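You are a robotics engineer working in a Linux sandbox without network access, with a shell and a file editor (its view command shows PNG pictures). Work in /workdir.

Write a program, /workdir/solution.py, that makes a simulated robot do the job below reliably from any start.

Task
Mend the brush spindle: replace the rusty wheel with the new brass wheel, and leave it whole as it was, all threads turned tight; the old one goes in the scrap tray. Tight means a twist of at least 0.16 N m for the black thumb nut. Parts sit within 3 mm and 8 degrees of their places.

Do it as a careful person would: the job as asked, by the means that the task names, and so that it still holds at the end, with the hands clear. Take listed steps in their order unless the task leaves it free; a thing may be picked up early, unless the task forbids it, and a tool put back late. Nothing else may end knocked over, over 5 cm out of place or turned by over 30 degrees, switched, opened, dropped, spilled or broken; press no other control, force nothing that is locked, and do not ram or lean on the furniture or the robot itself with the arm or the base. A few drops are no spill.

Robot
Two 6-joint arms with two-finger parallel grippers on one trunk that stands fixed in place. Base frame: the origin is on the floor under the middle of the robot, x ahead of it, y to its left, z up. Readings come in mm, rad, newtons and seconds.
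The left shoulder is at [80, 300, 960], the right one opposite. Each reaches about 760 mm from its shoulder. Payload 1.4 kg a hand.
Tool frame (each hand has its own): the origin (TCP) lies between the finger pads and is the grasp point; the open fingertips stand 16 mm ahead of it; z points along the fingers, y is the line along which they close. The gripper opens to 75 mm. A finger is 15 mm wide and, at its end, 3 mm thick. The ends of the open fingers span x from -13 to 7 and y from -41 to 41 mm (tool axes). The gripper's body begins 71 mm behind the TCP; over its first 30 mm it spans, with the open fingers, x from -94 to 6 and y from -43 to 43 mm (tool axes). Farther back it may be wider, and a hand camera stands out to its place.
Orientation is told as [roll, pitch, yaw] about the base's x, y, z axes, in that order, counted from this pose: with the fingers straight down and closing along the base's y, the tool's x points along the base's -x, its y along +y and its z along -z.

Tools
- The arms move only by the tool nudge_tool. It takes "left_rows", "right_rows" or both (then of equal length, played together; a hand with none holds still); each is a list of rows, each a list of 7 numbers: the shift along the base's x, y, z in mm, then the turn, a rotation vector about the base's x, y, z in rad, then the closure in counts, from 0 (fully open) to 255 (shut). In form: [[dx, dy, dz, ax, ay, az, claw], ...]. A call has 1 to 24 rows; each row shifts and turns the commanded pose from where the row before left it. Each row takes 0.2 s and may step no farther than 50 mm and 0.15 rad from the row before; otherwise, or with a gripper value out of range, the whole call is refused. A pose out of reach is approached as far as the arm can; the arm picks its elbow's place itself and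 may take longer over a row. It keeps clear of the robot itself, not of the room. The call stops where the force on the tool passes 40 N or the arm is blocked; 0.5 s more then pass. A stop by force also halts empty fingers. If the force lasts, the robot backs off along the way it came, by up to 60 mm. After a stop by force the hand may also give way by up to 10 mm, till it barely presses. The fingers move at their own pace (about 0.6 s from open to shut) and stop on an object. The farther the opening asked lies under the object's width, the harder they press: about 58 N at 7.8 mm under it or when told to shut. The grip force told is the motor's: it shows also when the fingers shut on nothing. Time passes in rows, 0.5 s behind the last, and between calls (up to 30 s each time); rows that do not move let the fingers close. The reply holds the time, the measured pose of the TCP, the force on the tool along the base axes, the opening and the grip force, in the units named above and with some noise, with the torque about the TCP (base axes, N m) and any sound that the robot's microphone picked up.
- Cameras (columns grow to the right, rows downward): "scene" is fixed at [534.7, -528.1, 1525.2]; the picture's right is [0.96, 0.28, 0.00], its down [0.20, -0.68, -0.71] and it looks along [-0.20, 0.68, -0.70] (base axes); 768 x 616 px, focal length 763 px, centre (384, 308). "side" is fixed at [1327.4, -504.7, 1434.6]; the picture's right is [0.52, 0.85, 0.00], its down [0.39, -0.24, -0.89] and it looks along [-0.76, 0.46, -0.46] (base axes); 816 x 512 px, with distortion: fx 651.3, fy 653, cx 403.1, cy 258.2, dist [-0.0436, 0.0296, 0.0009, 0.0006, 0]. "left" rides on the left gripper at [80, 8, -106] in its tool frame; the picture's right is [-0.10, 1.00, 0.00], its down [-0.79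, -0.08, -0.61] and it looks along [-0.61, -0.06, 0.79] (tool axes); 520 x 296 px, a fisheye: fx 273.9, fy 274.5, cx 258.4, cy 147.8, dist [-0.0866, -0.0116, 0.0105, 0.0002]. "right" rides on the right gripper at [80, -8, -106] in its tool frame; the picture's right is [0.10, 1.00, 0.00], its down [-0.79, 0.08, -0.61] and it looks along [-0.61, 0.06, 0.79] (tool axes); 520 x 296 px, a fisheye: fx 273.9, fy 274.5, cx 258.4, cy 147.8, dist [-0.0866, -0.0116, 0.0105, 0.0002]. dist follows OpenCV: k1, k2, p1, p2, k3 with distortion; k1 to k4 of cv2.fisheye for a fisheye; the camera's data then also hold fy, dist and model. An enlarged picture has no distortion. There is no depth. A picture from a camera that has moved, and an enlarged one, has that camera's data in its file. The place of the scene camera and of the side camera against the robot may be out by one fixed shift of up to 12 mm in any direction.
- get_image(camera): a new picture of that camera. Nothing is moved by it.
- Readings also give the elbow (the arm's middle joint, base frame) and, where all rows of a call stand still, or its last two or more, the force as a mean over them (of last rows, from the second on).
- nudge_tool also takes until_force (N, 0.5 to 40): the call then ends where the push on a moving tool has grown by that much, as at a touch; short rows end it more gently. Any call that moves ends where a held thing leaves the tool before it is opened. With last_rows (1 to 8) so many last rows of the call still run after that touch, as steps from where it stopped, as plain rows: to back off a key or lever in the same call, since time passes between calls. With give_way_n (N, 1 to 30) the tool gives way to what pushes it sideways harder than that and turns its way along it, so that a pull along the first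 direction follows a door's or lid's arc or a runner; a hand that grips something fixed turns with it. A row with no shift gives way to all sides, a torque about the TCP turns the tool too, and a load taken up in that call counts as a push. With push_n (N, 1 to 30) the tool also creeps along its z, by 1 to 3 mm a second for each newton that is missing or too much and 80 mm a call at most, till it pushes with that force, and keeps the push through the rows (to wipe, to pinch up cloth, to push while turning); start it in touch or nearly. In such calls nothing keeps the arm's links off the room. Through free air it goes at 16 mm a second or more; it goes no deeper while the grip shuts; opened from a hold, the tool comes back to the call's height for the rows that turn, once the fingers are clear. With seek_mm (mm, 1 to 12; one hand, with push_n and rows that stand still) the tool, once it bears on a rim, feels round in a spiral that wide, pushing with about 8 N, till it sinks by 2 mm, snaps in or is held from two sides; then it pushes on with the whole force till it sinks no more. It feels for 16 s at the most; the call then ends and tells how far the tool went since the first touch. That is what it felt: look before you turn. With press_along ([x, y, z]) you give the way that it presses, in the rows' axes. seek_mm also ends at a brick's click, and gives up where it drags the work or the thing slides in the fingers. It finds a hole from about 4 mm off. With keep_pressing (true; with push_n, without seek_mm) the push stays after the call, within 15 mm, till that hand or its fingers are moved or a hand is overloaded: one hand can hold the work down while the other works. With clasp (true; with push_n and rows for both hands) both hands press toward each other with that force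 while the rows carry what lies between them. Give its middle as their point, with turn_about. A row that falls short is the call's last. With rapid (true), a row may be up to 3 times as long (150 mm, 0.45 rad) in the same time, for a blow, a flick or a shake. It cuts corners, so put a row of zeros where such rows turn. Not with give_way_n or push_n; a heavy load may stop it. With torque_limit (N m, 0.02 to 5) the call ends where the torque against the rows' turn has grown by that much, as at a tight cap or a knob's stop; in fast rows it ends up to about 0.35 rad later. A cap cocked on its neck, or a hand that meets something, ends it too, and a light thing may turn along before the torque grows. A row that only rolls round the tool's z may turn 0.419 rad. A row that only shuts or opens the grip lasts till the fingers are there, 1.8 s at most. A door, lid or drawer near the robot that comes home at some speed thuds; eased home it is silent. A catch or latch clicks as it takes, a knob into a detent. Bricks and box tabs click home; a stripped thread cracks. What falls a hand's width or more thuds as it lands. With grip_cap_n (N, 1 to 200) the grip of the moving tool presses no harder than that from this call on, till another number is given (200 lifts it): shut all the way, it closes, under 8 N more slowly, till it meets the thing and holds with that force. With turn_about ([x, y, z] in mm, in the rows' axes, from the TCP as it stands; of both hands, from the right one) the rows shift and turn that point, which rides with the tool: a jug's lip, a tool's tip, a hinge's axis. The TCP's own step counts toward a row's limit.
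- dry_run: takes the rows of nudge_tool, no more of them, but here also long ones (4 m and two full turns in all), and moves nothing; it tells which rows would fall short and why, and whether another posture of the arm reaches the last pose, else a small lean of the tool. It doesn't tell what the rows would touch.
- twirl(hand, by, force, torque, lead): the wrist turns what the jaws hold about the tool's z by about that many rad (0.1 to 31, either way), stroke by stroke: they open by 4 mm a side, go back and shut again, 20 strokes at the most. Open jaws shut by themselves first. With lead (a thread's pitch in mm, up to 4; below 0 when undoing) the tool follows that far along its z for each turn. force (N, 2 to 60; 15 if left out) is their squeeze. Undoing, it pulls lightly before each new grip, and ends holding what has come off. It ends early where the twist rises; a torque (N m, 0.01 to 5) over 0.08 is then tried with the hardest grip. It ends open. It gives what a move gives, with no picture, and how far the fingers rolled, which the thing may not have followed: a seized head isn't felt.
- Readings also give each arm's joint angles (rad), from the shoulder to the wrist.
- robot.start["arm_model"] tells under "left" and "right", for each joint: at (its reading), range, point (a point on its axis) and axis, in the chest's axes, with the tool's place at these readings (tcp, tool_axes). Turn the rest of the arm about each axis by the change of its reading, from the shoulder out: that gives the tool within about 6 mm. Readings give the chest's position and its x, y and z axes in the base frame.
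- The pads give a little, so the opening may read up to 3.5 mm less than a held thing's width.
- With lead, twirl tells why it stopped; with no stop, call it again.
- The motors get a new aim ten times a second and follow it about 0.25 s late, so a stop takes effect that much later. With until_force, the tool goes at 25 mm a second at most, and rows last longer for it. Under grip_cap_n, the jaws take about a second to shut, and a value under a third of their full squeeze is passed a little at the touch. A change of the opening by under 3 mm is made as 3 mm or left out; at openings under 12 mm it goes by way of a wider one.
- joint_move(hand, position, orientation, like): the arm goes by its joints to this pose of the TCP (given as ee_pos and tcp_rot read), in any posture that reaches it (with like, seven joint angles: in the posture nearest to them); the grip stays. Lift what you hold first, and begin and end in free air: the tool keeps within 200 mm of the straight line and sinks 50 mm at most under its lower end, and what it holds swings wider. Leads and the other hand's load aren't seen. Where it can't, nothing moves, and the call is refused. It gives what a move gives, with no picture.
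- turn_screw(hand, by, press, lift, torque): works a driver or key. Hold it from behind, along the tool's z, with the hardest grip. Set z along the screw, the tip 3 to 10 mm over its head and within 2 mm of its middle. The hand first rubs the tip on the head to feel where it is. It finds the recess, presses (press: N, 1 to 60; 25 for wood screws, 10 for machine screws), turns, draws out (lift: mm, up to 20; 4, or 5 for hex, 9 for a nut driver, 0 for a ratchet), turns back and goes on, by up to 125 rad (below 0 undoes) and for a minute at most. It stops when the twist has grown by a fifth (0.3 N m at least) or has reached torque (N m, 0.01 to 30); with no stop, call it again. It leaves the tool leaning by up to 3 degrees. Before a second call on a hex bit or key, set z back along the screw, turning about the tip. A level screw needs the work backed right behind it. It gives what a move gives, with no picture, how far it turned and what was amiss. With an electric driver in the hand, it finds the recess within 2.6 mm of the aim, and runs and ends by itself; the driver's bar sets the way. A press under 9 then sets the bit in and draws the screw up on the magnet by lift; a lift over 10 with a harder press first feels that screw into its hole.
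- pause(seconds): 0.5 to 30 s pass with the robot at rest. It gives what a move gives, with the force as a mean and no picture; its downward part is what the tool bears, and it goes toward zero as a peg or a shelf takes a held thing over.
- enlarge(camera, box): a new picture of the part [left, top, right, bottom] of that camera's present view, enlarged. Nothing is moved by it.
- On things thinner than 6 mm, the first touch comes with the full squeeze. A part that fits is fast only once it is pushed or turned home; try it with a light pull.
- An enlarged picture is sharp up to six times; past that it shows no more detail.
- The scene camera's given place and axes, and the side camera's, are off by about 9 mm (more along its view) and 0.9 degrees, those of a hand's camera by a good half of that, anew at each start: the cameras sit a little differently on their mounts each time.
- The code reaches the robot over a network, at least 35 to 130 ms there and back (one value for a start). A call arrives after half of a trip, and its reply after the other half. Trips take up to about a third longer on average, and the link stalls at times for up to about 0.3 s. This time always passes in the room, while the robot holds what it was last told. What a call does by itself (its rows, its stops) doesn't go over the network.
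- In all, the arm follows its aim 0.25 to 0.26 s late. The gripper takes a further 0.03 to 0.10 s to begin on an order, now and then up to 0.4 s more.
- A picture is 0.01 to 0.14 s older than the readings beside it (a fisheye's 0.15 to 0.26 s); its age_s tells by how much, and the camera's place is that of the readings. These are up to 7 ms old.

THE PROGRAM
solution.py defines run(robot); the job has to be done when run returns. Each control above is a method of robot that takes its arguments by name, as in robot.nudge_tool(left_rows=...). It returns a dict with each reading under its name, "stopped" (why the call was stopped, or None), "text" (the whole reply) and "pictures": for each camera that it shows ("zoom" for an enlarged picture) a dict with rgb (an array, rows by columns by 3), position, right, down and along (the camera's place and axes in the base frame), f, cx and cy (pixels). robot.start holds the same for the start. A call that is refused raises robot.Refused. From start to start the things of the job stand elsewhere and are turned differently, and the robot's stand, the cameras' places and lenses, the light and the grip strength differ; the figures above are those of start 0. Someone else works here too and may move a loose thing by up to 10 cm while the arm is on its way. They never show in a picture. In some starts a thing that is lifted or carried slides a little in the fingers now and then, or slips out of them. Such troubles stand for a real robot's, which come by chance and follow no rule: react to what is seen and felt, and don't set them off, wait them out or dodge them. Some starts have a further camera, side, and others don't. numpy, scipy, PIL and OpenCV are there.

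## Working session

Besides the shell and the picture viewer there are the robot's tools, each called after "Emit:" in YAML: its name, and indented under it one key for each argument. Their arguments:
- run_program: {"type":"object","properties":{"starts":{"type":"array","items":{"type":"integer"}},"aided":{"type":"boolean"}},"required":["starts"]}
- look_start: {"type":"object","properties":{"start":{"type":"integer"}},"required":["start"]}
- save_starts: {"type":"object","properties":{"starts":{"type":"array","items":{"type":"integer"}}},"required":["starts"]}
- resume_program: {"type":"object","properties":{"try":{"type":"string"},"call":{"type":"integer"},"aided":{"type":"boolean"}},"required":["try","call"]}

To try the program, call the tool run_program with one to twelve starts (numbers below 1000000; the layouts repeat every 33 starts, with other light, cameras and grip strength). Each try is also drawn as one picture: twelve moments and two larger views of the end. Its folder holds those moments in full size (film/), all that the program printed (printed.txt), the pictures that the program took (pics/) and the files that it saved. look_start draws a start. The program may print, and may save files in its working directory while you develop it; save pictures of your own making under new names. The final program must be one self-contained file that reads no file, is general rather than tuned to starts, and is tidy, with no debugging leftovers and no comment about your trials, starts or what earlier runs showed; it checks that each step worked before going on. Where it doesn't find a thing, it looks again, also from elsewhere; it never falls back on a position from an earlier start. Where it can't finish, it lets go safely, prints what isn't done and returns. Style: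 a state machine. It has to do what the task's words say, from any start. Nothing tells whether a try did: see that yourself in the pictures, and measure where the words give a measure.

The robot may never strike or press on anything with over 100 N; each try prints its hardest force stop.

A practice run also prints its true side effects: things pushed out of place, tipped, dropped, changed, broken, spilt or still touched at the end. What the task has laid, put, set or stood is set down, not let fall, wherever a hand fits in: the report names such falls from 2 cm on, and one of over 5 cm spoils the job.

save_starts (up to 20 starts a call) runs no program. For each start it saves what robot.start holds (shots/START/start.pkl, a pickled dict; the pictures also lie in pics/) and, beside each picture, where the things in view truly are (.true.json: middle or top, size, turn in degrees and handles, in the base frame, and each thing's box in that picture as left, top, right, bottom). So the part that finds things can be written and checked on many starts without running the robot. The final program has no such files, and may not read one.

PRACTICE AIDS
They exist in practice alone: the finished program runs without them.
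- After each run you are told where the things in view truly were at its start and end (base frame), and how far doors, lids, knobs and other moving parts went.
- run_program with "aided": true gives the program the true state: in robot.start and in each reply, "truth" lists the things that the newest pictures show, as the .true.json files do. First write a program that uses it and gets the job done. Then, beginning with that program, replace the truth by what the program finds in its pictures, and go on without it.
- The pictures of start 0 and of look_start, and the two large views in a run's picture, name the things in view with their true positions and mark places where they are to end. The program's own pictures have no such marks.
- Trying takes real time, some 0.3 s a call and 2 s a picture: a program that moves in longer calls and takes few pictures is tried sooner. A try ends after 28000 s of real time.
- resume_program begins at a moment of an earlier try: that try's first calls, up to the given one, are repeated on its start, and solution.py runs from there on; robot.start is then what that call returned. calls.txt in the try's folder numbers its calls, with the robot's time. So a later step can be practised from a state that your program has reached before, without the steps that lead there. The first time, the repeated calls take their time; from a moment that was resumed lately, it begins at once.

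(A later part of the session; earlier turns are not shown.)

```bash
cd /workdir/dev; cat p3_arm.py p5_hand.py
```

```text
# ---------------------------------------------------------------- the arms

JOINTS = [0, 1, 3, 4, 5, 6]
FULL_OPENING = 75.0
FINGERTIP = np.array([0.4, 0.0, 16.0])
FINGERTIP_HALF = 5.3
# A finger's outline as the hand camera sees it; y counts from its pad.
FINGER_LINES = [((-3.0, 0.06, 16), (4.0, 0.06, 16), -1),
                ((-8.16, -0.06, 12), (-21.98, 0.23, -3), -1),
                ((6.34, 3.24, 13), (6.37, 5.89, -2), 1)]
# A finger's sections: z, how far it reaches toward -x, its thickness.
FINGER_SECTIONS = [(16.5, -5.5, 3.5), (-4, -24, 7), (-30, -46, 19), (-55, -80, 31), (-71, -94, 36)]


class Setback(Exception):
    """A step did not work out; the job goes on from what is then seen."""


class OutOfReach(Setback):
    """The arm cannot get at a place."""


class Chain:
    """An arm's joints as robot.start describes them."""

    def __init__(self, start, side):
        model, chest = start['arm_model'][side], np.array(start['chest position'], float)
        self.at = np.array(model['at'])[JOINTS]
        self.low, self.high = np.array(model['range'])[JOINTS].T
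        self.points = np.array(model['point'])[JOINTS] + chest
        self.axes = unit(np.array(model['axis'], float)[JOINTS])
        u, _, v = np.linalg.svd(np.array(model['tool_axes']).T)
        self.tool = Pose(model['tcp'] + chest, u @ v)
        self.shoulder = np.r_[self.points[0, :2], chest[2]]

    def links(self, angles):
        R, shift, points, axes = np.eye(3), np.zeros(3), [], []
        for point, axis, change in zip(self.points, self.axes, angles - self.at):
            points.append(R @ point + shift)
            axes.append(R @ axis)
            R = R @ rotation(axis * change)
            shift = points[-1] - R @ point
        return Pose(shift, R) @ self.tool, np.array(points), np.array(axes)

    def pose(self, angles):
        return self.links(angles)[0]

    def heading(self, place):
        """Direction from the shoulder to a place."""
        return np.arctan2(*(place - self.shoulder)[1::-1])

    def solve(self, goal, seed=None):
        """Joint angles for a pose, their ranges aside; None where it lies too far."""
        if seed is None:
            seed = [self.heading(goal.p) * self.axes[0, 2], 0.6, 1.4, 1.0, np.pi / 2, 0]
        angles, weights = np.array(seed, float), np.array([1, 1, 1, 200, 200, 200])
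        for _ in range(40):
            pose, points, axes = self.links(angles)
            miss = pose.step_to(goal) * weights
            if np.linalg.norm(miss) < 0.02:
                return angles
            slopes = np.vstack([np.cross(axes, pose.p - points).T, 200 * axes.T])
            step = slopes.T @ np.linalg.solve(slopes @ slopes.T + 9 * np.eye(6), miss)
            angles += step * min(1, 0.5 / abs(step).max())
            angles[2] = max(angles[2], 0.1)
        return None


class Arm:
    """One arm, moved by true poses: it learns its joints' offsets and its camera's seat."""

    def __init__(self, robot, side):
        self.robot, self.side = robot, side
        self.chain = Chain(robot.start, side)
        self.offsets = np.zeros(6)
        self.lens = robot.start['pictures'][side]
        self.note(robot.start)
        self.told_mount = self.mount = self.reading.inverse() @ camera_pose(self.lens)
        self.aim = self.reading
        self.claw = 0
        self.aim_known = True
        self.drag = 3.0
        self.finger_matches = []

    def note(self, reply):
        side = self.side
        axes = Rotation.from_euler('xyz', reply[side + '_tcp_rot']).as_matrix() @ FINGERS_DOWN
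        self.reading = Pose(reply[side + '_ee_pos'], axes)
        read = np.array(reply[side + '_joint angles'])[JOINTS]
        solved = self.chain.solve(self.reading, read)
        self.angles = read if solved is None else solved
        self.opening = reply[side + '_opening']
        self.twist = reply[side + '_moment'][2]

    @property
    def pose(self):
        return self.chain.pose(self.angles + self.offsets)

    @property
    def tip(self):
        return self.pose.apply(FINGERTIP)

    @property
    def lag(self):
        """How far the tool stands above its command."""
        return self.reading.p[2] - self.aim.p[2]

    def room(self, goal):
        """How far (rad) the joints stay from their ends, and the elbow from straight, at a pose."""
        angles = self.chain.solve(goal)
        if angles is None:
            return -1.0
        angles = angles - self.offsets
        return min((angles - self.chain.low).min(), (self.chain.high - angles).min(), angles[2] - 0.4)

    def reaches(self, *goals):
        """Whether these poses are within the joints' ranges and clear of the robot itself."""
        if min(map(self.room, goals)) < 0.05:
            return False
        aims = [self.aim] + [self.chain.pose(self.chain.solve(goal) - self.offsets) for goal in goals]
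        rows = [[*map(float, a.step_to(b)), self.claw] for a, b in zip(aims, aims[1:])]
        return not self.falls_short(rows)

    def falls_short(self, rows):
        return bool(self.robot.dry_run(**{self.side + '_rows': rows}).get(self.side + ' hand would fall short'))

    # ---- moving

    def send(self, aims, **options):
        """Drives the motors through these read poses, one a row."""
        for first in range(0, len(aims), 24):
            rows = []
            for aim in aims[first:first + 24]:
                rows.append([*map(float, self.aim.step_to(aim)), self.claw])
                self.aim = aim
            reply = self.robot.nudge_tool(**{self.side + '_rows': rows}, **options)
            self.note(reply)
            cut_short = any(key.startswith(self.side + ' hand out of reach') for key in reply)
            behind = np.linalg.norm(self.aim.p - self.reading.p) > 30
            self.aim_known &= not (cut_short or reply['stopped'])
            if reply['stopped'] or (cut_short and behind):
                self.aim = self.reading
            if reply['stopped'] or behind:
                raise Setback('the %s arm stopped short: %s' % (self.side, reply['stopped'] or 'it is held up'))

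    def take_aim(self):
        """A stop or a row cut short leaves the commanded pose uncertain; a move by the joints sets it anew."""
        if not self.aim_known:
            angles = Rotation.from_matrix(self.aim.R @ FINGERS_DOWN).as_euler('xyz')
            with contextlib.suppress(self.robot.Refused):
                self.note(self.robot.joint_move(hand=self.side, position=self.aim.p.tolist(),
                                                orientation=angles.tolist(), like=np.insert(self.angles, 2, 0).tolist()))
                self.aim_known = True

    def follow(self, path):
        """Moves through true poses, easy on the shoulder and the elbow, and comes to rest."""
        aims, last, angles = [], self.aim, self.angles + self.offsets
        for pose in path:
            before, angles = angles, self.chain.solve(pose, angles)
            if angles is None:
                raise Setback('the %s arm does not reach' % self.side)
            aim = self.chain.pose(angles - self.offsets)
            step = last.step_to(aim)
            count = int(max(np.linalg.norm(step[:3]) / 48, np.linalg.norm(step[3:]) / 0.147,
                            abs(angles - before)[:3].max() / 0.13)) + 1
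            aims += [last.changed(step * (k + 1) / count) for k in range(count)]
            last = aim
        self.send(aims + [last] * (3 if flat_distance(last.p, self.aim.p) > 50 else 1))

    def go(self, *goals, pace=30):
        """Moves along straight lines, pace mm a row."""
        corners = (self.pose,) + goals
        self.follow([pose for start, goal in zip(corners, goals) for pose in line(start, goal, pace)])

    def settle(self, goal, sideways=0.6, upright=1.5):
        """Works the sticking joints onto a pose in free air."""
        for attempt in range(12):
            miss, ease = self.pose.step_to(goal), 1 + max(attempt - 5, 0) / 6
            if np.linalg.norm(miss[:2]) < sideways * ease and abs(miss[2]) < upright * ease:
                return
            self.send([self.aim.changed(0.6 * miss)])

    def lower(self, goal, play=0.0):
        """Sinks onto a pose, steering back where it strays more than play from the upright through it.

        Ends, barely pressing, where something holds the tool up; gives the height that is left."""
        drags, usual = [], np.clip(self.drag, self.lag - 0.5, self.lag + 9)
        for _ in range(90):
            miss, lag, height = self.pose.step_to(goal), self.lag, self.reading.p[2]
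            if miss[2] > -0.6:
                break
            drag = max(drags[-6:] + [usual] * (len(drags) < 3))
            if lag > drag + 6:
                self.aim_known &= not self.falls_short([[0, 0, -5, 0, 0, 0, self.claw]])
                self.send([self.aim.shifted(UP * (lag - drag))])
                break
            steer = 0.6 * unit(miss[:2]) * max(np.linalg.norm(miss[:2]) - play, 0) * (lag < drag + 3)
            sink = np.clip(-0.5 * miss[2], 1.5, 3.0)
            self.send([self.aim.changed(np.r_[steer, -sink, 0.4 * miss[3:]])])
            if height - self.reading.p[2] > 1.2:
                drags.append(min(lag, usual + 7))
        if len(drags) >= 3:
            self.drag = max(drags[-6:])
        return -miss[2]

    def grip(self, opening, **options):
        self.claw = int(round(255 * (1 - np.clip(opening / FULL_OPENING, 0, 1))))
        self.send([self.aim], **options)

    # ---- seeing

    def look(self, points=None, margin=6):
        """A picture from the hand camera; given points, enlarged on them."""
        view = View(self.lens, self.pose @ self.mount)
        if points is None:
            return View(self.robot.get_image(camera=self.side)['pictures'][self.side], view.pose)
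        return enlarged(self.robot, self.side, view, view.project(points), margin)

    def finger_points(self, opening):
        """Corners of both fingers' sections in the tool frame."""
        return np.array([[[[x, side * y, z] for x in (7.5, back) for y in (opening / 2, opening / 2 + thick)]
                          for z, back, thick in FINGER_SECTIONS] for side in (1, -1)])

    def behind_fingers(self, view, points):
        """Which points the fingers, as they are now, hide from the hand camera."""
        mask = np.zeros(view.size[::-1], np.uint8)
        for finger in view.project(self.pose.apply(self.finger_points(self.opening))):
            for near, far in zip(finger, finger[1:]):
                corners = np.clip(np.vstack([near, far]), -5000, 5000).astype(np.int32)
                cv2.fillConvexPoly(mask, cv2.convexHull(corners), 1)
        return sample(cv2.dilate(mask, np.ones((7, 7))), view.project(points)) > 0

    # ---- calibration

    def measure_fingers(self):
        """Finds the camera's seat from the fingers' outlines, if they show."""
        pad, tool = self.opening / 2, self.pose
        edges = Edges()
        for side, (start, end, outward) in itertools.product((1, -1), FINGER_LINES):
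            mirror = np.array([1, side, 1])
            edges.add_line(np.add(start, [0, pad, 0]) * mirror, np.add(end, [0, pad, 0]) * mirror,
                           [0, side * outward, 0], BRIGHTER, 8, 14)
        view = self.look(tool.apply(edges.arrays()[0]), 22)
        fits = [Fit([view], lambda *_: edges, tool.shifted(tool.R @ [x, y, 0]), [6, 6, 6, 0.01, 0.01, 0.01],
                    (6, 3, 1.5, 0.7)) for x, y in ((0, 0), (7, 0), (-7, 0), (0, 6), (0, -6))]
        fit = max(fits, key=lambda fit: fit.count)
        if fit.share > 0.6 and min(fit.found(2), fit.found(5)) >= 5:
            self.mount = fit.pose.inverse() @ view.pose
            fit.matches[0].view = View(view.lens, Pose())
            self.finger_matches.append(fit.matches[0])

    def calibrate(self, sightings, spindle):
        """Fits the joints' offsets and the camera's seat to sightings of the upright spindle.

        A sighting is the joint angles and the spindle's pose against the camera. Those that
        disagree with the rest are struck from the list. Gives the spindle's pose."""
        spread = np.array([0.035] * 6 + [4, 4, 4, 0.007, 0.007, 0.007] + [60, 60, 60, 1])
        middle = Pose(UP * 70)

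        def unpack(x):
            place = Pose(spindle.p + x[12:15], rotation(UP * (spindle.yaw + x[15])))
            return x[:6], self.told_mount.changed(x[6:12]), place

        def strains(x):
            offsets, mount, place = unpack(x)
            return np.array([(self.chain.pose(angles + offsets) @ mount @ seen @ middle).step_to(place @ middle)
                             / [0.7, 0.7, 0.5, 0.003, 0.003, 0.003] for angles, seen in sightings])

        def misses(x):
            camera = unpack(x)[1].inverse()
            return np.concatenate([strains(x).ravel(), x / spread] + [m.misses(camera) / 2 for m in self.finger_matches])

        first = np.r_[self.offsets, self.told_mount.step_to(self.mount), np.zeros(4)]
        x = least_squares(misses, first, loss='soft_l1', f_scale=2, x_scale=spread).x
        worst = abs(strains(x)).max(1)
        if worst.max() > 4.5 and len(sightings) > 1:
            trace('struck', worst)
            del sightings[worst.argmax() if len(sightings) > 2 else 0]
            return self.calibrate(sightings, spindle)
        self.offsets, self.mount, place = unpack(x)
        return place


def enlarged(robot, camera, view, pixels, margin):
    """The enlarged part of a camera's view that holds these pixels."""
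    low = np.clip(pixels.reshape(-1, 2).min(0) - margin, 0, view.size - 16)
    high = np.clip(pixels.reshape(-1, 2).max(0) + margin, low + 16, view.size)
    reply = robot.enlarge(camera=camera, box=[int(v) for v in (*low, *high)])
    return View(reply['pictures']['zoom'], view.pose)


# ---------------------------------------------------------------- what a hand can do

# Past SEEING_TILT the hand camera sees what lies between the fingers nearly edge-on.
LEAST_TILT, SEEING_TILT, MOST_TILT = 0.26, 0.55, 0.76
# Heights of the fingertips over the bench; and how far under it a command runs before the touch is felt.
HOVER, TRAVEL, OVERRUN = 42.0, 145.0, 16.0
CARRY_GRIP = 40
# Turn from the heading, slant of the sight line, height of the fingertips.
SPINDLE_VIEWS = [(0, 0.6, 190), (0.7, 0.62, 170), (-0.7, 0.62, 170), (0, 0.85, 160), (1.2, 0.6, 155),
                 (-1.2, 0.6, 155), (0.3, 0.7, 210), (-0.35, 0.75, 160), (0.35, 0.75, 160)]
# Turn from the heading to the spindle, distance from the shoulder.
LOOKOUTS = [(0, 360), (0.6, 310), (-0.55, 400), (-0.1, 270), (-0.3, 520), (0.45, 480), (-1.0, 330)]


def hand_at(point, yaw, tilt):
    """The tool pose that brings the middle between the fingertips to a point."""
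    axes = hand_axes(yaw, tilt)
    return Pose(point - axes @ FINGERTIP, axes)


class Hand(Arm):
    """An arm together with what it has seen of the bench, all in its own frame."""

    def __init__(self, robot, side):
        super().__init__(robot, side)
< truncated lines 319-389 >
...e(self, place, opening, tilt, part=None):
        """A tool pose at a place on the bench that is in reach and keeps clear of all else."""
        others = [other for other in self.places if other is not part]
        ways = sorted(itertools.product(np.arange(min(tilt, MOST_TILT), MOST_TILT + 0.01, 0.1), np.arange(-4, 5) * 0.4),
                      key=lambda way: 3 * way[0] + abs(way[1]))
        poses = [hand_at(place + UP * 2, self.chain.heading(place) + turn, tilt) for tilt, turn in ways]
        clear = {pose: min(self.clearance(pose, opening, others), 10) for pose in poses}
        for pose, depth in sorted(itertools.product(poses, (OVERRUN, 2)), key=lambda way: -clear[way[0]] - way[1] / 4):
            if self.reaches(pose.shifted(UP * HOVER), pose.shifted(-UP * depth)):
                return pose
        raise OutOfReach('the %s hand finds no stance' % self.side)

    def viewpoint(self, point, turn=0.0, slant=0.6, height=TRAVEL + 10):
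        """A pose in reach from which the camera sees a point short of the fingers, or None."""
        ways = sorted(itertools.product(np.arange(0.3, 1.2, 0.06), (0, 0.6, -0.6, 1.2, -1.2)),
                      key=lambda way: abs(way[0] - slant) + abs(way[1]) / 2)
        for slant, swing in ways:
            yaw = self.chain.heading(point) + turn + swing
            pose = hand_at(point + UP * height, yaw, max(slant - 0.36, 0))
            eye, ahead = (pose @ self.mount).p - point, rotation(UP * yaw)[:, 0]
            pose = pose.shifted(-ahead * (eye[2] * np.tan(slant) + eye @ ahead))
            if flat_distance(pose.p, self.chain.shoulder) > 170 and self.reaches(pose):
                return pose
        return None

    def lookouts(self, near=None):
        """Moves to one place after another to search from, and gives the view from each."""
        wishes = [] if near is None else [(near, 0, 0.55, 170)]
        for turn, distance in LOOKOUTS:
            way = rotation(UP * (self.chain.heading(self.spindle.p) + turn))[:, 0]
            wishes.append((self.chain.shoulder * [1, 1, 0] + way * distance + UP * self.bench, 0, 0.5, 235))
        wishes += [(self.spindle.p, turn, 0.45, 200) for turn in (1.3, -1.3)]
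        for wish in wishes:
            pose = self.viewpoint(*wish)
            if pose:
                self.travel(pose)
                yield self.look()

    # ---- the spindle

    def adopt_spindle(self, pose):
        """Takes a fit of the spindle as upright through the shaft's top, with the least turn."""
        yaw = pose.yaw if self.spindle is None else self.spindle.yaw + (
            (pose.yaw - self.spindle.yaw + np.pi / 2) % np.pi - np.pi / 2)
        self.spindle = Pose(pose.apply(UP * SHAFT_TOP) - UP * SHAFT_TOP, rotation(UP * yaw))

    def spot_spindle(self):
        """Searches the hand camera's and the fixed cameras' whole views for the spindle."""
        fixed = [name for name in ('scene', 'side') if name in self.robot.start['pictures']]
        for heading in (None, 0, -0.5, 0.5, -1.0, 1.0):
            if heading is not None:
                self.go(Pose(self.chain.shoulder + rotation(UP * heading) @ [250, 0, 60], hand_axes(heading, 0.2)))
            for camera in [self.side] + fixed:
                view = self.look() if camera == self.side else View(
                    self.robot.get_image(camera=camera)['pictures'][camera])
                for patch in plate_patches(view)[:2]:
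                    zoom = enlarged(self.robot, camera, view, patch, np.ptp(patch, axis=0).max() / 4)
                    span = np.ptp(zoom.project(view.pose.p + view.rays(patch)), axis=0).max()
                    fit = search_plate(zoom, span / np.linalg.norm(1.8 * PLATE_HALF))
                    if fit:
                        return self.adopt_spindle(fit.pose)
        raise Setback('the spindle is not in sight')

    def sight_spindle(self, *wish):
        """Views the whole plate from a viewpoint; gives the view and the plate's pose in it, or None."""
        pose = self.viewpoint(self.spindle.p, *wish)
        if pose is None:
            return None
        self.go(pose) if self.bench is None else self.travel(pose)
        view = self.look(self.spindle.apply(np.vstack([PLATE_HOLES * [1.35, 1.5, 1], circle(20, STACK_TOP)])), 8)
        fit = fit_plate(view, self.spindle, [4, 4, 4, 0.02, 0.02, 0.02], (4, 2, 1, 0.7), self.hidden)
        if fit.share < 0.7 or fit.count < 65:
            fit = search_plate(view, view.scale(self.spindle.p), self.hidden)
        if fit is None:
            self.spot_spindle()
            return None
        flipped = np.cos(fit.pose.yaw - self.spindle.yaw) < 0
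        self.adopt_spindle(fit.pose)
        return view, fit.pose @ Pose(R=rotation(UP * np.pi * flipped))

    def learn(self, count):
        """Views the spindle from several sides, and so learns its place and the arm's own errors."""
        sightings = []
        self.grip(FULL_OPENING)
        for wish in SPINDLE_VIEWS * 2:
            sighted = self.sight_spindle(*wish)
            if sighted is None:
                continue
            view, pose = sighted
            logs = Plan(view, pose.p, 120, 3, self.covered)
            hues = (logs.logs[..., [0, 2]] - logs.logs[..., 1:2])[logs.seen]
            self.wood = np.median(hues[(hues[:, 0] > 0.08) & (hues[:, 0] < 0.45)], axis=0)
            sightings.append((self.angles, view.pose.inverse() @ pose))
            if len(self.finger_matches) < 2:
                self.measure_fingers()
            self.spindle = self.calibrate(sightings, pose)
            if len(sightings) >= count and self.finger_matches:
                self.bench = self.spindle.p[2]
                return
        raise Setback('the %s arm cannot measure the spindle' % self.side)

    def refind_spindle(self):
        """Takes a fresh look at the spindle from afar; gives the view."""
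        for wish in SPINDLE_VIEWS:
            sighted = self.sight_spindle(*wish)
            if sighted:
                return sighted[0]
        raise Setback('the spindle is not in sight')

    def track_spindle(self):
        """Corrects the spindle's place from right above it; gives the view."""
        view = self.look(self.spindle.apply(np.vstack([PLATE_HOLES * [1.2, 1.3, 1], circle(22, STACK_TOP + 8)])))
        fit = fit_plate(view, self.spindle, [3, 3, 2, 0.01, 0.01, 0.03], (4, 2, 1, 0.7), self.hidden)
        trace('track', fit.count, round(fit.share, 2), self.spindle.step_to(fit.pose)[:3], fit.doubt[:3])
        if fit.share < 0.6 or fit.count < 25:
            raise Setback('the spindle is not where it was')
        self.adopt_spindle(fit.pose)
        return view

    def height_on_shaft(self, view, part):
        """The height of the part's lower face, where it is the topmost on the shaft; else None."""
        if part is NUT:
            fits = [fit_part(view, NUT, self.spindle.shifted(UP * height), [0.6, 0.6, 4, 0.002, 0.002, 0], self.hidden)
                    for height in (102, 105, 108, 111)]
            fit = max(fits, key=lambda fit: fit.count if fit else 0)
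            return fit and fit.pose.p[2] - self.spindle.p[2]
        shaft = [(height, 8) for height in range(62, 112, 4)]
        heights, shares = np.arange(SHAFT_TOP + 2, part.seat - 3, -2), []
        for height in heights:
            plan = Plan(view, self.spindle.p + UP * (height + part.height), part.radius, 1.5,
                        lambda view, points: self.hidden(view, points) | behind_discs(view, points, self.spindle, shaft))
            radius = flat_distance(plan.points, self.spindle.p)
            face = plan.seen & (radius > 9) & (radius < part.radius - 3)
            shares.append((plan.tints(self.wood)[face] == part.tint).sum() / max(face.sum(), 50))
        height = heights[np.argmax(shares > np.max(shares) - 0.1)]
        trace('on shaft', part.name, height - part.seat, max(shares))
        if max(shares) < 0.55:
            return None
        return part.seat if height < part.seat + 10 else height - 5

    # ---- loose parts

    def sight_part(self, part, place):
        """The pose of a part that lies near a place, from an enlarged picture, or None."""
        view = self.look(place + part.outline(14))
        plan = Plan(view, place + UP * part.height, part.radius + 30, 1, self.covered)
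        for spot, lean in itertools.product(part_spots(plan, self.wood, part)[:2], (0.005, 0.3)):
            fit = fit_part(view, part, Pose(spot), [3, 3, 0.5 + 10 * lean, lean, lean, 0], self.behind_fingers)
            if fit:
                return fit.pose
        return None

    def spot_part(self, part, view):
        """Looks for a part in a wide view and notes its place; tells whether it is there."""
        centre = view.pose.p * [1, 1, 0] + UP * (self.bench + part.height)
        for spot in part_spots(Plan(view, centre, 450, 1.5, self.covered), self.wood, part)[:3]:
            taken = [flat_distance(spot, place) < 15 for other, place in self.places.items() if other is not part]
            pose = None if any(taken) and part.tint != GREY else self.sight_part(part, spot)
            if pose:
                self.places[part] = pose.p * [1, 1, 0] + UP * self.bench
                return True
        return False

    def find(self, part):
        if not any(self.spot_part(part, view) for view in self.lookouts(self.places.pop(part, None))):
            raise Setback('the %s is not in sight' % part.name)

    def pick(self, part, tilt):
        """Takes a part up from the bench, with the fingertips right down on what it lies on."""
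        opening = min(2 * part.radius + 16, FULL_OPENING)
        self.grip(opening)
        for attempt in range(4):
            if attempt or part not in self.places:
                self.find(part)
            place = self.places[part]
            stance = self.stance(place, opening, max(tilt, self.least_tilt(place, place + UP * HOVER)), part)
            self.travel(stance.shifted(UP * HOVER))
            seen = self.sight_part(part, place)
            if seen and flat_distance(seen.p, place) < 14:
                break
        else:
            raise Setback('the %s does not stay in its place' % part.name)
        for attempt in range(3):
            if attempt:
                self.go(self.pose.shifted(UP * 14), pace=7)
            self.lower(stance.shifted((seen.p - place) * [1, 1, 0] - UP * 20))
            floor = self.tip - UP * FINGERTIP_HALF * np.sin(self.tilt)
            seen = self.sight_part(part, floor) if self.tilt < SEEING_TILT else Pose(floor)
            trace('touch', part.name, floor[2] - self.bench, seen and seen.p - floor)
            if seen is None or flat_distance(seen.p, floor) > 14:
                raise Setback('the %s is not between the fingers' % part.name)
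            if abs((seen.p - floor) * [1, 1, 0] @ self.pose.R / [2.2, 4, 9]).max() < 1:
                break
        self.clasp(part, seen.p[2])
        del self.places[part]
        self.go(self.pose.shifted(UP * HOVER), pace=8)
        self.check_hold()

    def clasp(self, part, height, force=CARRY_GRIP):
        """Shuts the fingers on a part whose lower face is at that height."""
        self.grip(0, grip_cap_n=force)
        self.send([self.aim] * 2)
        if abs(self.opening - 2 * part.radius + 1) > 2.5 + (part is not NUT):
            self.grip(2 * part.radius + 14)
            raise Setback('the fingers missed the %s' % part.name)
        self.held, self.hold = part, self.pose.inverse() @ Pose(self.tip * [1, 1, 0] + UP * height)

    def check_hold(self):
        """Measures how the load lies in the fingers; tells whether it could be seen."""
        part, guess = self.held, self.pose @ self.hold
        if self.opening < 2 * part.radius - 8:
            raise Setback('the %s has slipped out' % part.name)
        if self.hold.lean < np.pi - SEEING_TILT:
            return False
        view = self.look(guess.apply(part.outline(10)))
        plan = Plan(view, guess.p + UP * part.height, part.radius + 22, 1, self.behind_fingers)
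        spots = [guess.p] + list(part_spots(plan, self.wood, part)[:2])
        for rock in (0, 0.25, -0.25, 0.5, -0.5):
            axes = rotation(self.pose.R[:, 1] * rock) @ guess.R
            starts = [Pose(spot + (guess.R - axes)[:, 2] * part.height, axes) for spot in spots]
            fits = [fit_part(view, part, start, [4, 4, 4, 0.15, 0.15, 0.15], self.behind_fingers) for start in starts]
            if any(fits):
                fit = max(filter(None, fits), key=lambda fit: fit.count)
                trace('hold', part.name, fit.found(0), fit.found(1), guess.step_to(fit.pose)[:3], np.degrees(fit.pose.lean))
                self.hold = self.pose.inverse() @ fit.pose
                return True
        trace('hold', part.name, 'not seen')
        return False

    def carrying(self, point, turn=0.0):
        """The tool pose that has the load stand upright on a point."""
        axes = hand_axes(self.chain.heading(point) + turn, 0)
        axes = righting(axes @ self.hold.R[:, 2]) @ axes
        return Pose(point - axes @ self.hold.p, axes)

    def put(self, place, stance, gap):
        """Sets the load down on a place and opens the fingers by gap; gives whether it stood firm there."""
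        part = self.held
        self.travel(stance.shifted(UP * HOVER))
        self.check_hold()
        self.lower(stance.shifted((place - (stance @ self.hold).p) * [1, 1, 0] - UP * OVERRUN))
        rest = self.pose @ self.hold
        height = min(rest.apply(part.outline(0))[:, 2].min(), self.tip[2]) - place[2]
        trace('put', part.name, height, rest.p - place)
        if height > 8:
            self.go(self.pose.shifted(UP * HOVER), pace=10)
            return False
        self.places[part] = rest.p * [1, 1, 0] + UP * place[2]
        self.let_go(gap)
        self.go(self.pose.shifted(UP * HOVER), pace=10)
        return True

    def let_go(self, gap=14):
        self.grip(2 * self.held.radius + gap)
        self.held = None

    def check_grip(self):
        """Eases off what holds the hand up. Where the load is lost, opens and notes where to look first."""
        if np.linalg.norm(self.aim.p - self.reading.p) > 18:
            self.follow([self.pose])
        self.send([self.aim] * 3)
        if self.held and self.opening < 2 * self.held.radius - 8:
            self.places[self.held] = self.tip * [1, 1, 0] + UP * self.bench
            self.let_go()

    def rise(self):
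        """Goes straight up till the hand is clear of what it worked on."""
        if self.bench is not None:
            near = flat_distance(self.tip, self.spindle.p) < 60
            self.go(self.raised(self.pose, TRAVEL if near else HOVER), pace=7)
        self.take_aim()

    def take_places(self, other):
        """Takes over where the other hand has seen the loose parts."""
        frames = self.spindle @ other.spindle.inverse()
        self.places = {part: frames.apply(place) for part, place in other.places.items()}
```

```bash
cd /workdir/dev; cat p1_geom.py p2_fit.py p4_parts.py
```

```text
import contextlib
import functools
import itertools

import cv2
import numpy as np
from scipy import ndimage
from scipy.optimize import least_squares
from scipy.spatial.transform import Rotation

UP = np.array([0.0, 0.0, 1.0])
FINGERS_DOWN = np.diag([-1.0, 1.0, -1.0])


# ---------------------------------------------------------------- geometry

def rotation(vector):
    """Matrix of a rotation vector."""
    return cv2.Rodrigues(np.asarray(vector, float))[0]


def turn_of(matrix):
    """Rotation vector of a matrix."""
    return Rotation.from_matrix(matrix).as_rotvec()


def unit(vectors):
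    return vectors / np.maximum(np.linalg.norm(vectors, axis=-1, keepdims=True), 1e-9)


def flat_distance(a, b):
    """Distance between places, heights left out."""
    return np.linalg.norm(np.asarray(a)[..., :2] - np.asarray(b)[..., :2], axis=-1)


def circle(radius, height, count=36):
    angle = np.linspace(0, 2 * np.pi, count, endpoint=False)
    return np.c_[radius * np.cos(angle), radius * np.sin(angle), np.full(count, float(height))]


class Pose:
    """A place p (mm) and axes R; poses chain with @."""

    def __init__(self, p=(0, 0, 0), R=None):
        self.p = np.array(p, float)
        self.R = np.eye(3) if R is None else np.array(R, float)

    def __matmul__(self, other):
        return Pose(self.p + self.R @ other.p, self.R @ other.R)

    def inverse(self):
        return Pose(-self.R.T @ self.p, self.R.T)

    def apply(self, points):
        return np.asarray(points, float) @ self.R.T + self.p

    def shifted(self, shift):
        return Pose(self.p + shift, self.R)

    def changed(self, step):
        """Shifted by step[:3] and turned about its own place by step[3:]."""
        return Pose(self.p + step[:3], rotation(step[3:]) @ self.R)

    def step_to(self, other):
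        return np.r_[other.p - self.p, turn_of(other.R @ self.R.T)]

    @property
    def yaw(self):
        return np.arctan2(self.R[1, 0], self.R[0, 0])

    @property
    def lean(self):
        """Angle between its z axis and the upright."""
        return np.arccos(np.clip(self.R[2, 2], -1, 1))


def righting(axis):
    """The shortest turn that stands an axis upright."""
    return rotation(unit(np.cross(axis, UP)) * np.arccos(np.clip(axis[2], -1, 1)))


def hand_axes(yaw, tilt):
    """Tool axes with the fingers tilted out from straight down toward the heading yaw."""
    return rotation([0, 0, yaw]) @ rotation([0, -tilt, 0]) @ FINGERS_DOWN


def line(start, goal, pace):
    """Tool poses after start up to goal, at most pace mm apart."""
    first, last = (Rotation.from_matrix(pose.R @ FINGERS_DOWN).as_euler('ZYX') for pose in (start, goal))
    turn = last - first
    count = int(max(np.linalg.norm(goal.p - start.p) / pace, np.linalg.norm(turn) / 0.14)) + 1
    return [Pose(start.p + k * (goal.p - start.p), Rotation.from_euler('ZYX', first + k * turn).as_matrix() @ FINGERS_DOWN)
            for k in np.arange(1, count + 1) / count]


# ---------------------------------------------------------------- pictures

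def camera_pose(picture):
    u, _, v = np.linalg.svd(np.c_[picture['right'], picture['down'], picture['along']])
    return Pose(picture['position'], u @ v)


class View:
    """A picture together with the pose of the camera that took it."""

    def __init__(self, picture, pose=None):
        self.lens = picture
        self.pose = pose or camera_pose(picture)
        self.size = np.array(picture['rgb'].shape[1::-1])

    def rgb(self):
        return cv2.GaussianBlur(self.lens['rgb'].astype(np.float32), (0, 0), 0.8)

    def hues(self):
        """Red and blue against green as log ratios, which shade leaves alone."""
        logs = np.log(self.rgb + 6)
        return logs[..., 0] - logs[..., 1], logs[..., 2] - logs[..., 1]

    def project(self, points):
        x, y, z = np.moveaxis((np.asarray(points, float) - self.pose.p) @ self.pose.R, -1, 0)
        lens, k = self.lens, self.lens.get('dist')
        if lens.get('model') == 'fisheye':
            r = np.maximum(np.hypot(x, y), 1e-9)
            t = np.minimum(np.arctan2(r, z), 1.5)
            gain = t * np.polyval([k[3], k[2], k[1], k[0], 1], t * t) / r
        else:
            gain = 1 / np.maximum(z, 1e-3)
            if k is not None:
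                gain = gain * np.polyval([k[1], k[0], 1], np.minimum((x * x + y * y) * gain ** 2, 2))
        return np.stack([lens['cx'] + lens['f'] * x * gain,
                         lens['cy'] + lens.get('fy', lens['f']) * y * gain], -1)

    def rays(self, pixels):
        lens, k = self.lens, self.lens.get('dist')
        xy = (np.asarray(pixels, float) - [lens['cx'], lens['cy']]) / [lens['f'], lens.get('fy', lens['f'])]
        if k is not None:
            fisheye = lens.get('model') == 'fisheye'
            bend = [k[3], k[2], k[1], k[0], 1] if fisheye else [k[1], k[0], 1]
            r = t = np.maximum(np.linalg.norm(xy, axis=-1, keepdims=True), 1e-9)
            for _ in range(8):
                t = r / np.polyval(bend, t * t)
            xy = xy / r * (np.tan(np.minimum(t, 1.5)) if fisheye else t)
        return unit(np.concatenate([xy, np.ones_like(xy[..., :1])], -1)) @ self.pose.R.T

    def at_height(self, pixels, z):
        """Where the pixels' rays meet the level plane z."""
        rays = self.rays(pixels)
        return self.pose.p + rays * (z - self.pose.p[2]) / np.minimum(rays[..., 2:], -1e-3)

    def shows(self, pixels, margin=4):
        return ((pixels > margin) & (pixels < self.size - 1 - margin)).all(-1)

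    def scale(self, point):
        """Pixels per mm at a point."""
        offset = point - self.pose.p
        fisheye = self.lens.get('model') == 'fisheye'
        return self.lens['f'] / max(np.linalg.norm(offset) if fisheye else offset @ self.pose.R[:, 2], 1)


def sample(image, pixels):
    return ndimage.map_coordinates(image, [pixels[..., 1], pixels[..., 0]], order=1, mode='nearest')


def blobs(mask, least):
    """Pixel lists (column, row) of the mask's connected patches."""
    count, labels, stats, _ = cv2.connectedComponentsWithStats(mask.astype(np.uint8))
    return [np.argwhere(labels == i)[:, ::-1] for i in range(1, count) if stats[i, cv2.CC_STAT_AREA] >= least]


# ---------------------------------------------------------------- fitting edges

BRIGHTER = np.array([0.4, 0.6, 0.0])
REDDER = np.array([1.0, -1.0, 0.0])
BLUER = np.array([-0.5, -0.5, 1.0])
PALER = np.array([0.2, 0.3, 0.5])


class Edges:
    """Points on a body's edges, each with its direction, its outward side and the
    mix of colours that rises outward there (either way, where signed is false)."""

    def __init__(self):
        self.parts = []

    def add(self, points, along, outward, mix, least, signed=True):
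        n = len(points)
        self.parts.append([points] + [np.broadcast_to(v, (n, 3)) for v in (along, outward, mix)]
                          + [np.full(n, v) for v in (least, signed, len(self.parts))])

    def add_ring(self, centre, radius, mix, least, count):
        radial = circle(1, 0, count)
        self.add(centre + radius * radial, np.cross(UP, radial), radial, mix, least)

    def add_outline(self, eye, corners, pick, mix, least, signed=True):
        """The outline of a turned shape, from its (radius, height) corners: pick is
        np.argmax for its outside and np.argmin for a bore."""
        corners, radial = np.array(corners, float), circle(1, 0, 48)
        slant = -(radial @ eye) / (eye[2] - corners[0, 1])
        chosen = corners[pick(corners[:, 0] + corners[:, 1] * slant[:, None], axis=1)]
        self.add(radial * chosen[:, :1] + UP * chosen[:, 1:], np.cross(UP, radial), radial, mix, least, signed)

    def add_line(self, start, end, outward, mix, least, count):
        start, end = np.asarray(start, float), np.asarray(end, float)
        self.add(np.linspace(start, end, count), unit(end - start), outward, mix, least)

    def arrays(self):
        return [np.concatenate(column) for column in zip(*self.parts)]


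class Matches:
    """A body's visible edge points and where one view really shows them."""

    def __init__(self, view, edges, pose, reach, hidden=None):
        points, along, outward, mix, least, signed, group = edges.arrays()
        pixels = view.project(pose.apply(points))
        tangent = unit(view.project(pose.apply(points + 0.1 * along)) - pixels)
        normal = np.c_[-tangent[:, 1], tangent[:, 0]]
        side = ((view.project(pose.apply(points + 0.1 * outward)) - pixels) * normal).sum(1)
        normal *= np.where(side < 0, -1, 1)[:, None]
        keep = view.shows(pixels)
        if hidden is not None:
            keep &= ~hidden(view, pose.apply(points))
        width = max(reach * view.scale(pose.apply(points.mean(0))), 2.0)
        steps = np.arange(-width - 1.5, width + 1.6, 0.5)
        spots = (pixels[keep, None, None] + steps[:, None, None] * normal[keep, None, None]
                 + np.array([-1.5, 0, 1.5])[:, None] * tangent[keep, None, None])
        profile = sum(sample(view.rgb[..., c], spots).mean(2) * mix[keep, c, None] for c in range(3))
        slope = profile[:, 4:] - profile[:, :-4]
        slope = np.where(signed[keep, None], slope, abs(slope))
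        steps = steps[2:-2]
        best = np.clip((slope * np.exp(-0.5 * (steps / width) ** 2)).argmax(1), 2, len(steps) - 3)
        row = np.arange(len(best))
        best += np.stack([slope[row, best + k] for k in (-1, 0, 1)], 1).argmax(1) - 1
        before, peak, after = (slope[row, best + k] for k in (-1, 0, 1))
        fraction = np.clip((before - after) / np.minimum(before - 2 * peak + after, -1e-6), -2, 2)
        found = (peak > least[keep]) & (peak >= before) & (peak >= after)
        self.view, self.visible = view, group[keep]
        self.points, self.normal, self.group = points[keep][found], normal[keep][found], group[keep][found]
        self.pixels = pixels[keep][found] + (steps[best] + fraction / 4)[found, None] * self.normal

    def misses(self, pose):
        return ((self.view.project(pose.apply(self.points)) - self.pixels) * self.normal).sum(1)


class Fit:
    """A body's pose drawn onto the edges in some views.

    model(view, pose) gives the Edges; spread is how far the guess may be out (three
    shifts in mm, three turns in rad); reaches are the ever narrower searches in mm."""

    def __init__(self, views, model, guess, spread, reaches, hidden=None, tolerance=0.25):
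        spread = np.maximum(np.asarray(spread, float), 1e-6)
        probe = np.diag([0.01] * 3 + [1e-4] * 3)
        pose = guess
        for reach in reaches:
            self.matches = [Matches(view, model(view, pose), pose, reach, hidden) for view in views]
            scale = np.concatenate([np.full(len(m.points), m.view.scale(pose.p)) for m in self.matches])
            for width in np.maximum(np.array([0.6, 0.4, 0.25, 0.15, 0.15]) * reach, 0.4 * tolerance):
                miss = self.misses(pose) / scale
                slopes = np.stack([(self.misses(pose.changed(d)) / scale - miss) / d.sum() for d in probe], 1)
                weight = 1 / (1 + (miss / width) ** 2) ** 2 / (3 * width) ** 2
                normal = slopes.T @ (slopes * weight[:, None]) + np.diag(spread ** -2)
                pull = slopes.T @ (weight * miss) + guess.step_to(pose) / spread ** 2
                pose = pose.changed(-np.linalg.solve(normal, pull))
        good = abs(self.misses(pose)) < np.maximum(tolerance * scale, 0.8)
        self.pose, self.doubt = pose, np.sqrt(np.diag(np.linalg.inv(normal)))
        self.hits = np.concatenate([m.group for m in self.matches])[good]
        self.visible = np.concatenate([m.visible for m in self.matches])
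        self.count = len(self.hits)
        self.share = self.count / max(len(self.visible), 1)

    def found(self, edge):
        """How many points of one edge were matched."""
        return int((self.hits == edge).sum())

    def misses(self, pose):
        return np.concatenate([m.misses(pose) for m in self.matches])


def behind_discs(view, points, pose, discs):
    """Which points are hidden by a turned body, given as (height, radius) discs."""
    back = pose.inverse()
    eye, points = back.apply(view.pose.p), back.apply(points)
    hidden = np.zeros(len(points), bool)
    for height, radius in discs:
        way = (height - points[:, 2]) / (eye[2] - points[:, 2])
        hidden |= (way > 0) & (way < 1) & (flat_distance(points + (eye - points) * way[:, None], [0, 0]) < radius)
    return hidden


# ---------------------------------------------------------------- the spindle

PLATE_TOP = 11.5
PLATE_HALF = np.array([68.0, 50.0])
PLATE_HOLES = np.array([[x * 56.08, y * 38.06, PLATE_TOP] for x, y in ((1, 1), (1, -1), (-1, -1), (-1, 1))])
PLATE_HOLE_RADIUS = 4.42
SHAFT_TOP = 110.0
STACK_TOP = 120.0
STACK_DISCS = [(12, 37), (30, 31), (50, 27), (63, 30), (76, 30), (89, 30), (102, 20), (119, 19)]


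def plate_edges(view, pose):
    """The four bolt holes and those sides of the plate that stand against the board."""
    eye = pose.inverse().apply(view.pose.p)
    edges = Edges()
    for hole in PLATE_HOLES:
        edges.add_ring(hole, PLATE_HOLE_RADIUS, BRIGHTER, 7, 24)
    for axis, sign in itertools.product((0, 1), (1, -1)):
        if sign * eye[axis] < PLATE_HALF[axis]:
            outward, along = sign * np.eye(3)[axis], np.eye(3)[1 - axis] * (PLATE_HALF[1 - axis] - 15)
            middle = outward * PLATE_HALF[axis] + UP * PLATE_TOP
            edges.add_line(middle - along, middle + along, outward, REDDER, 6, 25)
    return edges


def fit_plate(view, guess, spread, reaches, hidden=None):
    def covered(view, points):
        by_stack = behind_discs(view, points, guess, STACK_DISCS)
        return by_stack if hidden is None else by_stack | hidden(view, points)
    return Fit([view], plate_edges, guess, spread, reaches, covered)


def plate_green(view):
    red, blue = view.hues()
    return (red < -0.19) & (blue < -0.05)


def plate_patches(view):
    """Green patches that border on wood, the likeliest first."""
    red, blue = view.hues()
    wood = (red > 0.1) & (red < 0.5) & (blue < -0.15) & (blue > -0.55)
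    green = cv2.morphologyEx(plate_green(view).astype(np.uint8), cv2.MORPH_OPEN, np.ones((3, 3)))
    rated = []
    for patch in blobs(green, 150):
        mask = np.zeros_like(green)
        mask[patch[:, 1], patch[:, 0]] = 1
        rim = cv2.dilate(mask, np.ones((15, 15))) > cv2.dilate(mask, np.ones((7, 7)))
        if wood[rim].mean() > 0.15:
            rated.append((wood[rim].mean() * np.sqrt(len(patch)), patch))
    return [patch for _, patch in sorted(rated, key=lambda entry: -entry[0])]


def hole_spots(view, radius):
    """Middles of dark ovals of about that many pixels' radius that lie in green."""
    level, green = view.rgb[..., 1], plate_green(view).astype(np.float32)
    size = int(3.2 * radius) | 1
    around = cv2.morphologyEx(level, cv2.MORPH_CLOSE, cv2.getStructuringElement(cv2.MORPH_ELLIPSE, (size, size)))
    rated = []
    for patch in blobs(level < 0.72 * around, 0.6 * radius ** 2):
        axes = 2 * np.sqrt(np.maximum(np.linalg.eigvalsh(np.cov(patch.T)), 1e-6))
        in_green = sample(green, patch.mean(0) + circle(1.5 * axes[1], 0)[:, :2]).mean()
        full = len(patch) / (np.pi * axes.prod())
        if axes[0] > 0.35 * axes[1] and axes[1] < 1.9 * radius and in_green > 0.6 and full > 0.8:
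            rated.append((in_green * full, patch.mean(0)))
    return np.array([spot for _, spot in sorted(rated, key=lambda entry: -entry[0])[:6]])


def search_plate(view, scale, hidden=None):
    """The spindle's fit in a view whose own pose is only roughly known, or None."""
    spots = hole_spots(view, PLATE_HOLE_RADIUS * scale)
    green = plate_green(view).astype(np.float32)
    rim = circle(1, 0, 60)
    rim = rim / abs(rim[:, :2] / PLATE_HALF).max(1, keepdims=True)
    guesses = []
    for (i, j), (a, b) in itertools.product(itertools.permutations(range(len(spots)), 2),
                                            ((0, 1), (0, 3), (0, 2), (1, 3))):
        ends = view.at_height(spots[[i, j]], view.pose.p[2] - 1) - view.pose.p
        seen, known = ends[1] - ends[0], PLATE_HOLES[b] - PLATE_HOLES[a]
        R = rotation(UP * (np.arctan2(seen[1], seen[0]) - np.arctan2(known[1], known[0])))
        pose = Pose(view.pose.p + ends[0] * np.linalg.norm(known) / np.linalg.norm(seen) - R @ PLATE_HOLES[a], R)
        inside, outside = (sample(green, view.project(pose.apply(k * rim + UP * PLATE_TOP))).mean()
                           for k in (0.88, 1.2))
        guesses.append((inside - outside, pose))
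    spread = np.array([30, 30, 30, 0.06, 0.06, 0.2])
    for _, pose in sorted(guesses, key=lambda entry: -entry[0])[:3]:
        gaps = np.linalg.norm(view.project(pose.apply(PLATE_HOLES))[:, None] - spots, axis=2)
        paired = gaps.min(1) < 14 * scale

        def misses(step):
            pixels = view.project(pose.changed(step).apply(PLATE_HOLES[paired]))
            return np.r_[(pixels - spots[gaps.argmin(1)[paired]]).ravel(), step / spread]

        start = pose.changed(least_squares(misses, np.zeros(6), x_scale=spread).x)
        fit = fit_plate(view, start, spread, (4, 2, 1, 0.7), hidden)
        if fit.share > 0.55 and fit.count >= 65:
            return fit
    return None


# ---------------------------------------------------------------- the loose things

# Hues as View.hues gives them, less the hue of the board's wood.
WOOD, RED, RUST, GOLD, GREY, GREEN, TABLE = range(7)
HUES = np.array([(0, 0), (0.52, 0.28), (0.22, -0.06), (-0.02, -0.48), (-0.24, 0.27), (-0.63, 0.05), (-0.33, 0.14)])
TRAY_HALF = np.array([65.0, 48.0])
TRAY_FLOOR, TRAY_FOOT, TRAY_RIM = -5.0, -2.0, 13.0
TRAY_RANGE = 490


class Part:
    """A ring of the stack. Its origin lies in its lower face; seat is that face's height on the spindle."""

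    def __init__(self, name, radius, height, seat, tint, bore, rim=None):
        self.name, self.radius, self.height, self.seat, self.tint = name, radius, height, seat, tint
        self.bore, self.rim = bore, rim
        self.bore_radius = min(r for r, _ in bore)
        self.discs = [(0, radius + 2), (height / 2, radius + 2), (height, radius + 2)]

    def edges(self, view, pose):
        eye = pose.inverse().apply(view.pose.p)
        edges = Edges()
        edges.add_outline(eye, self.bore, np.argmin, BRIGHTER, 3)
        if self.rim:
            edges.add_outline(eye, self.rim[0], np.argmax, *self.rim[1:])
        return edges

    def outline(self, margin):
        return np.vstack([circle(self.radius + margin, z, 12) for z in (0, self.height)])


WHEEL_BORE = [(6.65, 13.5), (7.1, 14)]
RUSTY_WHEEL = Part('rusty wheel', 27.5, 14, 62, RUST, WHEEL_BORE)
BRASS_WHEEL = Part('brass wheel', 27.5, 14, 62, GOLD, WHEEL_BORE, ([(14.0, 14)], BLUER, 5))
RED_WHEEL = Part('red wheel', 28, 14, 76, RED, WHEEL_BORE, ([(26, 14), (28, 12), (28, 2), (26, 0)], -REDDER, 8))
FLANGE = Part('flange', 18, 12, 90, GREY, [(6.6, 11.5), (7.1, 12)], ([(17.3, 12), (18, 11.3)], PALER, 6, False))
NUT = Part('nut', 16.7, 18, 102, GREY, [(5.32, 18)], ([(16.3, 18), (16.7, 17), (16.7, 1), (16.3, 0)], PALER, 6, False))
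PITCH = 1.5


class Plan:
    """A view redrawn as seen from above, on a square of a level plane."""

    def __init__(self, view, centre, half, cell, hidden):
        self.cell = cell
        self.steps = np.arange(-(half // cell), half // cell + 1) * cell
        self.points = centre + np.stack(np.meshgrid(self.steps, self.steps, [0.0], indexing='ij'), -1)[:, :, 0]
        flat = self.points.reshape(-1, 3)
        pixels = view.project(flat)
        steep = flat_distance(flat, view.pose.p) < 3 * (view.pose.p[2] - centre[2])
        self.seen = (view.shows(pixels, 1) & steep & ~hidden(view, flat)).reshape(self.points.shape[:2])
        self.logs = np.log(np.stack([sample(view.rgb[..., c], pixels) for c in range(3)], -1) + 6
                           ).reshape(self.points.shape)

    def tints(self, wood):
        """The nearest of HUES for each cell; -1 where it is not seen."""
        hue = self.logs[..., [0, 2]] - self.logs[..., 1:2] - wood
        return np.where(self.seen, ((hue[..., None, :] - HUES) ** 2).sum(-1).argmin(-1), -1)

    def mean(self, values, inner, outer):
        """For each cell, the mean of the values in a ring about it."""
        steps = self.steps[abs(self.steps) <= outer]
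        radius = np.hypot(*np.meshgrid(steps, steps))
        ring = ((radius >= inner) & (radius <= outer)).astype(np.float32)
        return cv2.filter2D(values.astype(np.float32), -1, ring / ring.sum(), borderType=cv2.BORDER_REPLICATE)


def part_spots(plan, wood, part):
    """Places of the part, by a dark bore in a face of its colour, in a plan at its top's height."""
    tints, level, bore = plan.tints(wood), plan.logs.mean(-1), part.bore_radius
    like = tints == part.tint
    dark = plan.mean(level, bore + 1, bore + 4) - plan.mean(level, 0, bore - 1)
    face = plan.mean(like, bore + 2, part.radius - 3)
    alone = plan.mean(like, part.radius + 10, part.radius + 16) < 0.6
    score = face * np.tanh(np.maximum(dark, 0)) * ((face > 0.5) & alone & (plan.mean(plan.seen, 0, bore + 3) > 0.9))
    peaks = (score > 0.08) & (score == ndimage.maximum_filter(score, int(16 / plan.cell)))
    return plan.points[peaks][np.argsort(-score[peaks])][:4] - UP * part.height


def fit_part(view, part, guess, spread, hidden):
    """The part's fit near a guess, or None where its bore does not show there."""
    fit = Fit([view], part.edges, guess, spread, (2.5, 1.5, 0.8, 0.5), hidden, 0.4)
    rim_seen = part.rim is None or fit.found(1) >= 10
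    return fit if fit.found(0) >= 28 and rim_seen else None


def filled(mask):
    """The convex hulls of a mask's larger patches."""
    hulls = np.zeros(mask.shape, np.uint8)
    for patch in blobs(ndimage.binary_opening(mask), 100):
        cv2.fillConvexPoly(hulls, cv2.convexHull(patch.astype(np.int32)), 1)
    return hulls > 0


def tray_place(view, centre, wood, hidden):
    """The middle of the tray's floor, if it stands within TRAY_RANGE of a point on the board; else None."""
    plans = [Plan(view, centre + UP * z, TRAY_RANGE + 100, 3, hidden) for z in (TRAY_FOOT, TRAY_RIM)]
    yellow = np.array([filled(plan.tints(wood) == GOLD) for plan in plans])
    inside, outside = yellow.all(0), (~yellow & [plan.seen for plan in plans]).any(0)
    near = flat_distance(plans[0].points, centre) < TRAY_RANGE
    steps = plans[0].steps[abs(plans[0].steps) <= 105]
    best, place = 0.4, None
    for yaw in np.arange(0, np.pi, np.pi / 24):
        beyond = (abs(np.stack(np.meshgrid(steps, steps), -1) @ rotation(UP * yaw)[:2, :2]) - TRAY_HALF + 2).max(-1)
        shape = ((beyond < 0) * 1.0 - ((beyond > 0) & (beyond < 20))) / (beyond < 0).sum()
        score = near * (cv2.filter2D(inside.astype(np.float32), -1, shape)
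                        - cv2.filter2D(outside.astype(np.float32), -1, np.maximum(shape, 0)))
        if score.max() > best:
            best, place = score.max(), plans[0].points.reshape(-1, 3)[score.argmax()]
    trace('tray score', best, place)
    return None if place is None else place + UP * (TRAY_FLOOR - TRAY_FOOT)
```

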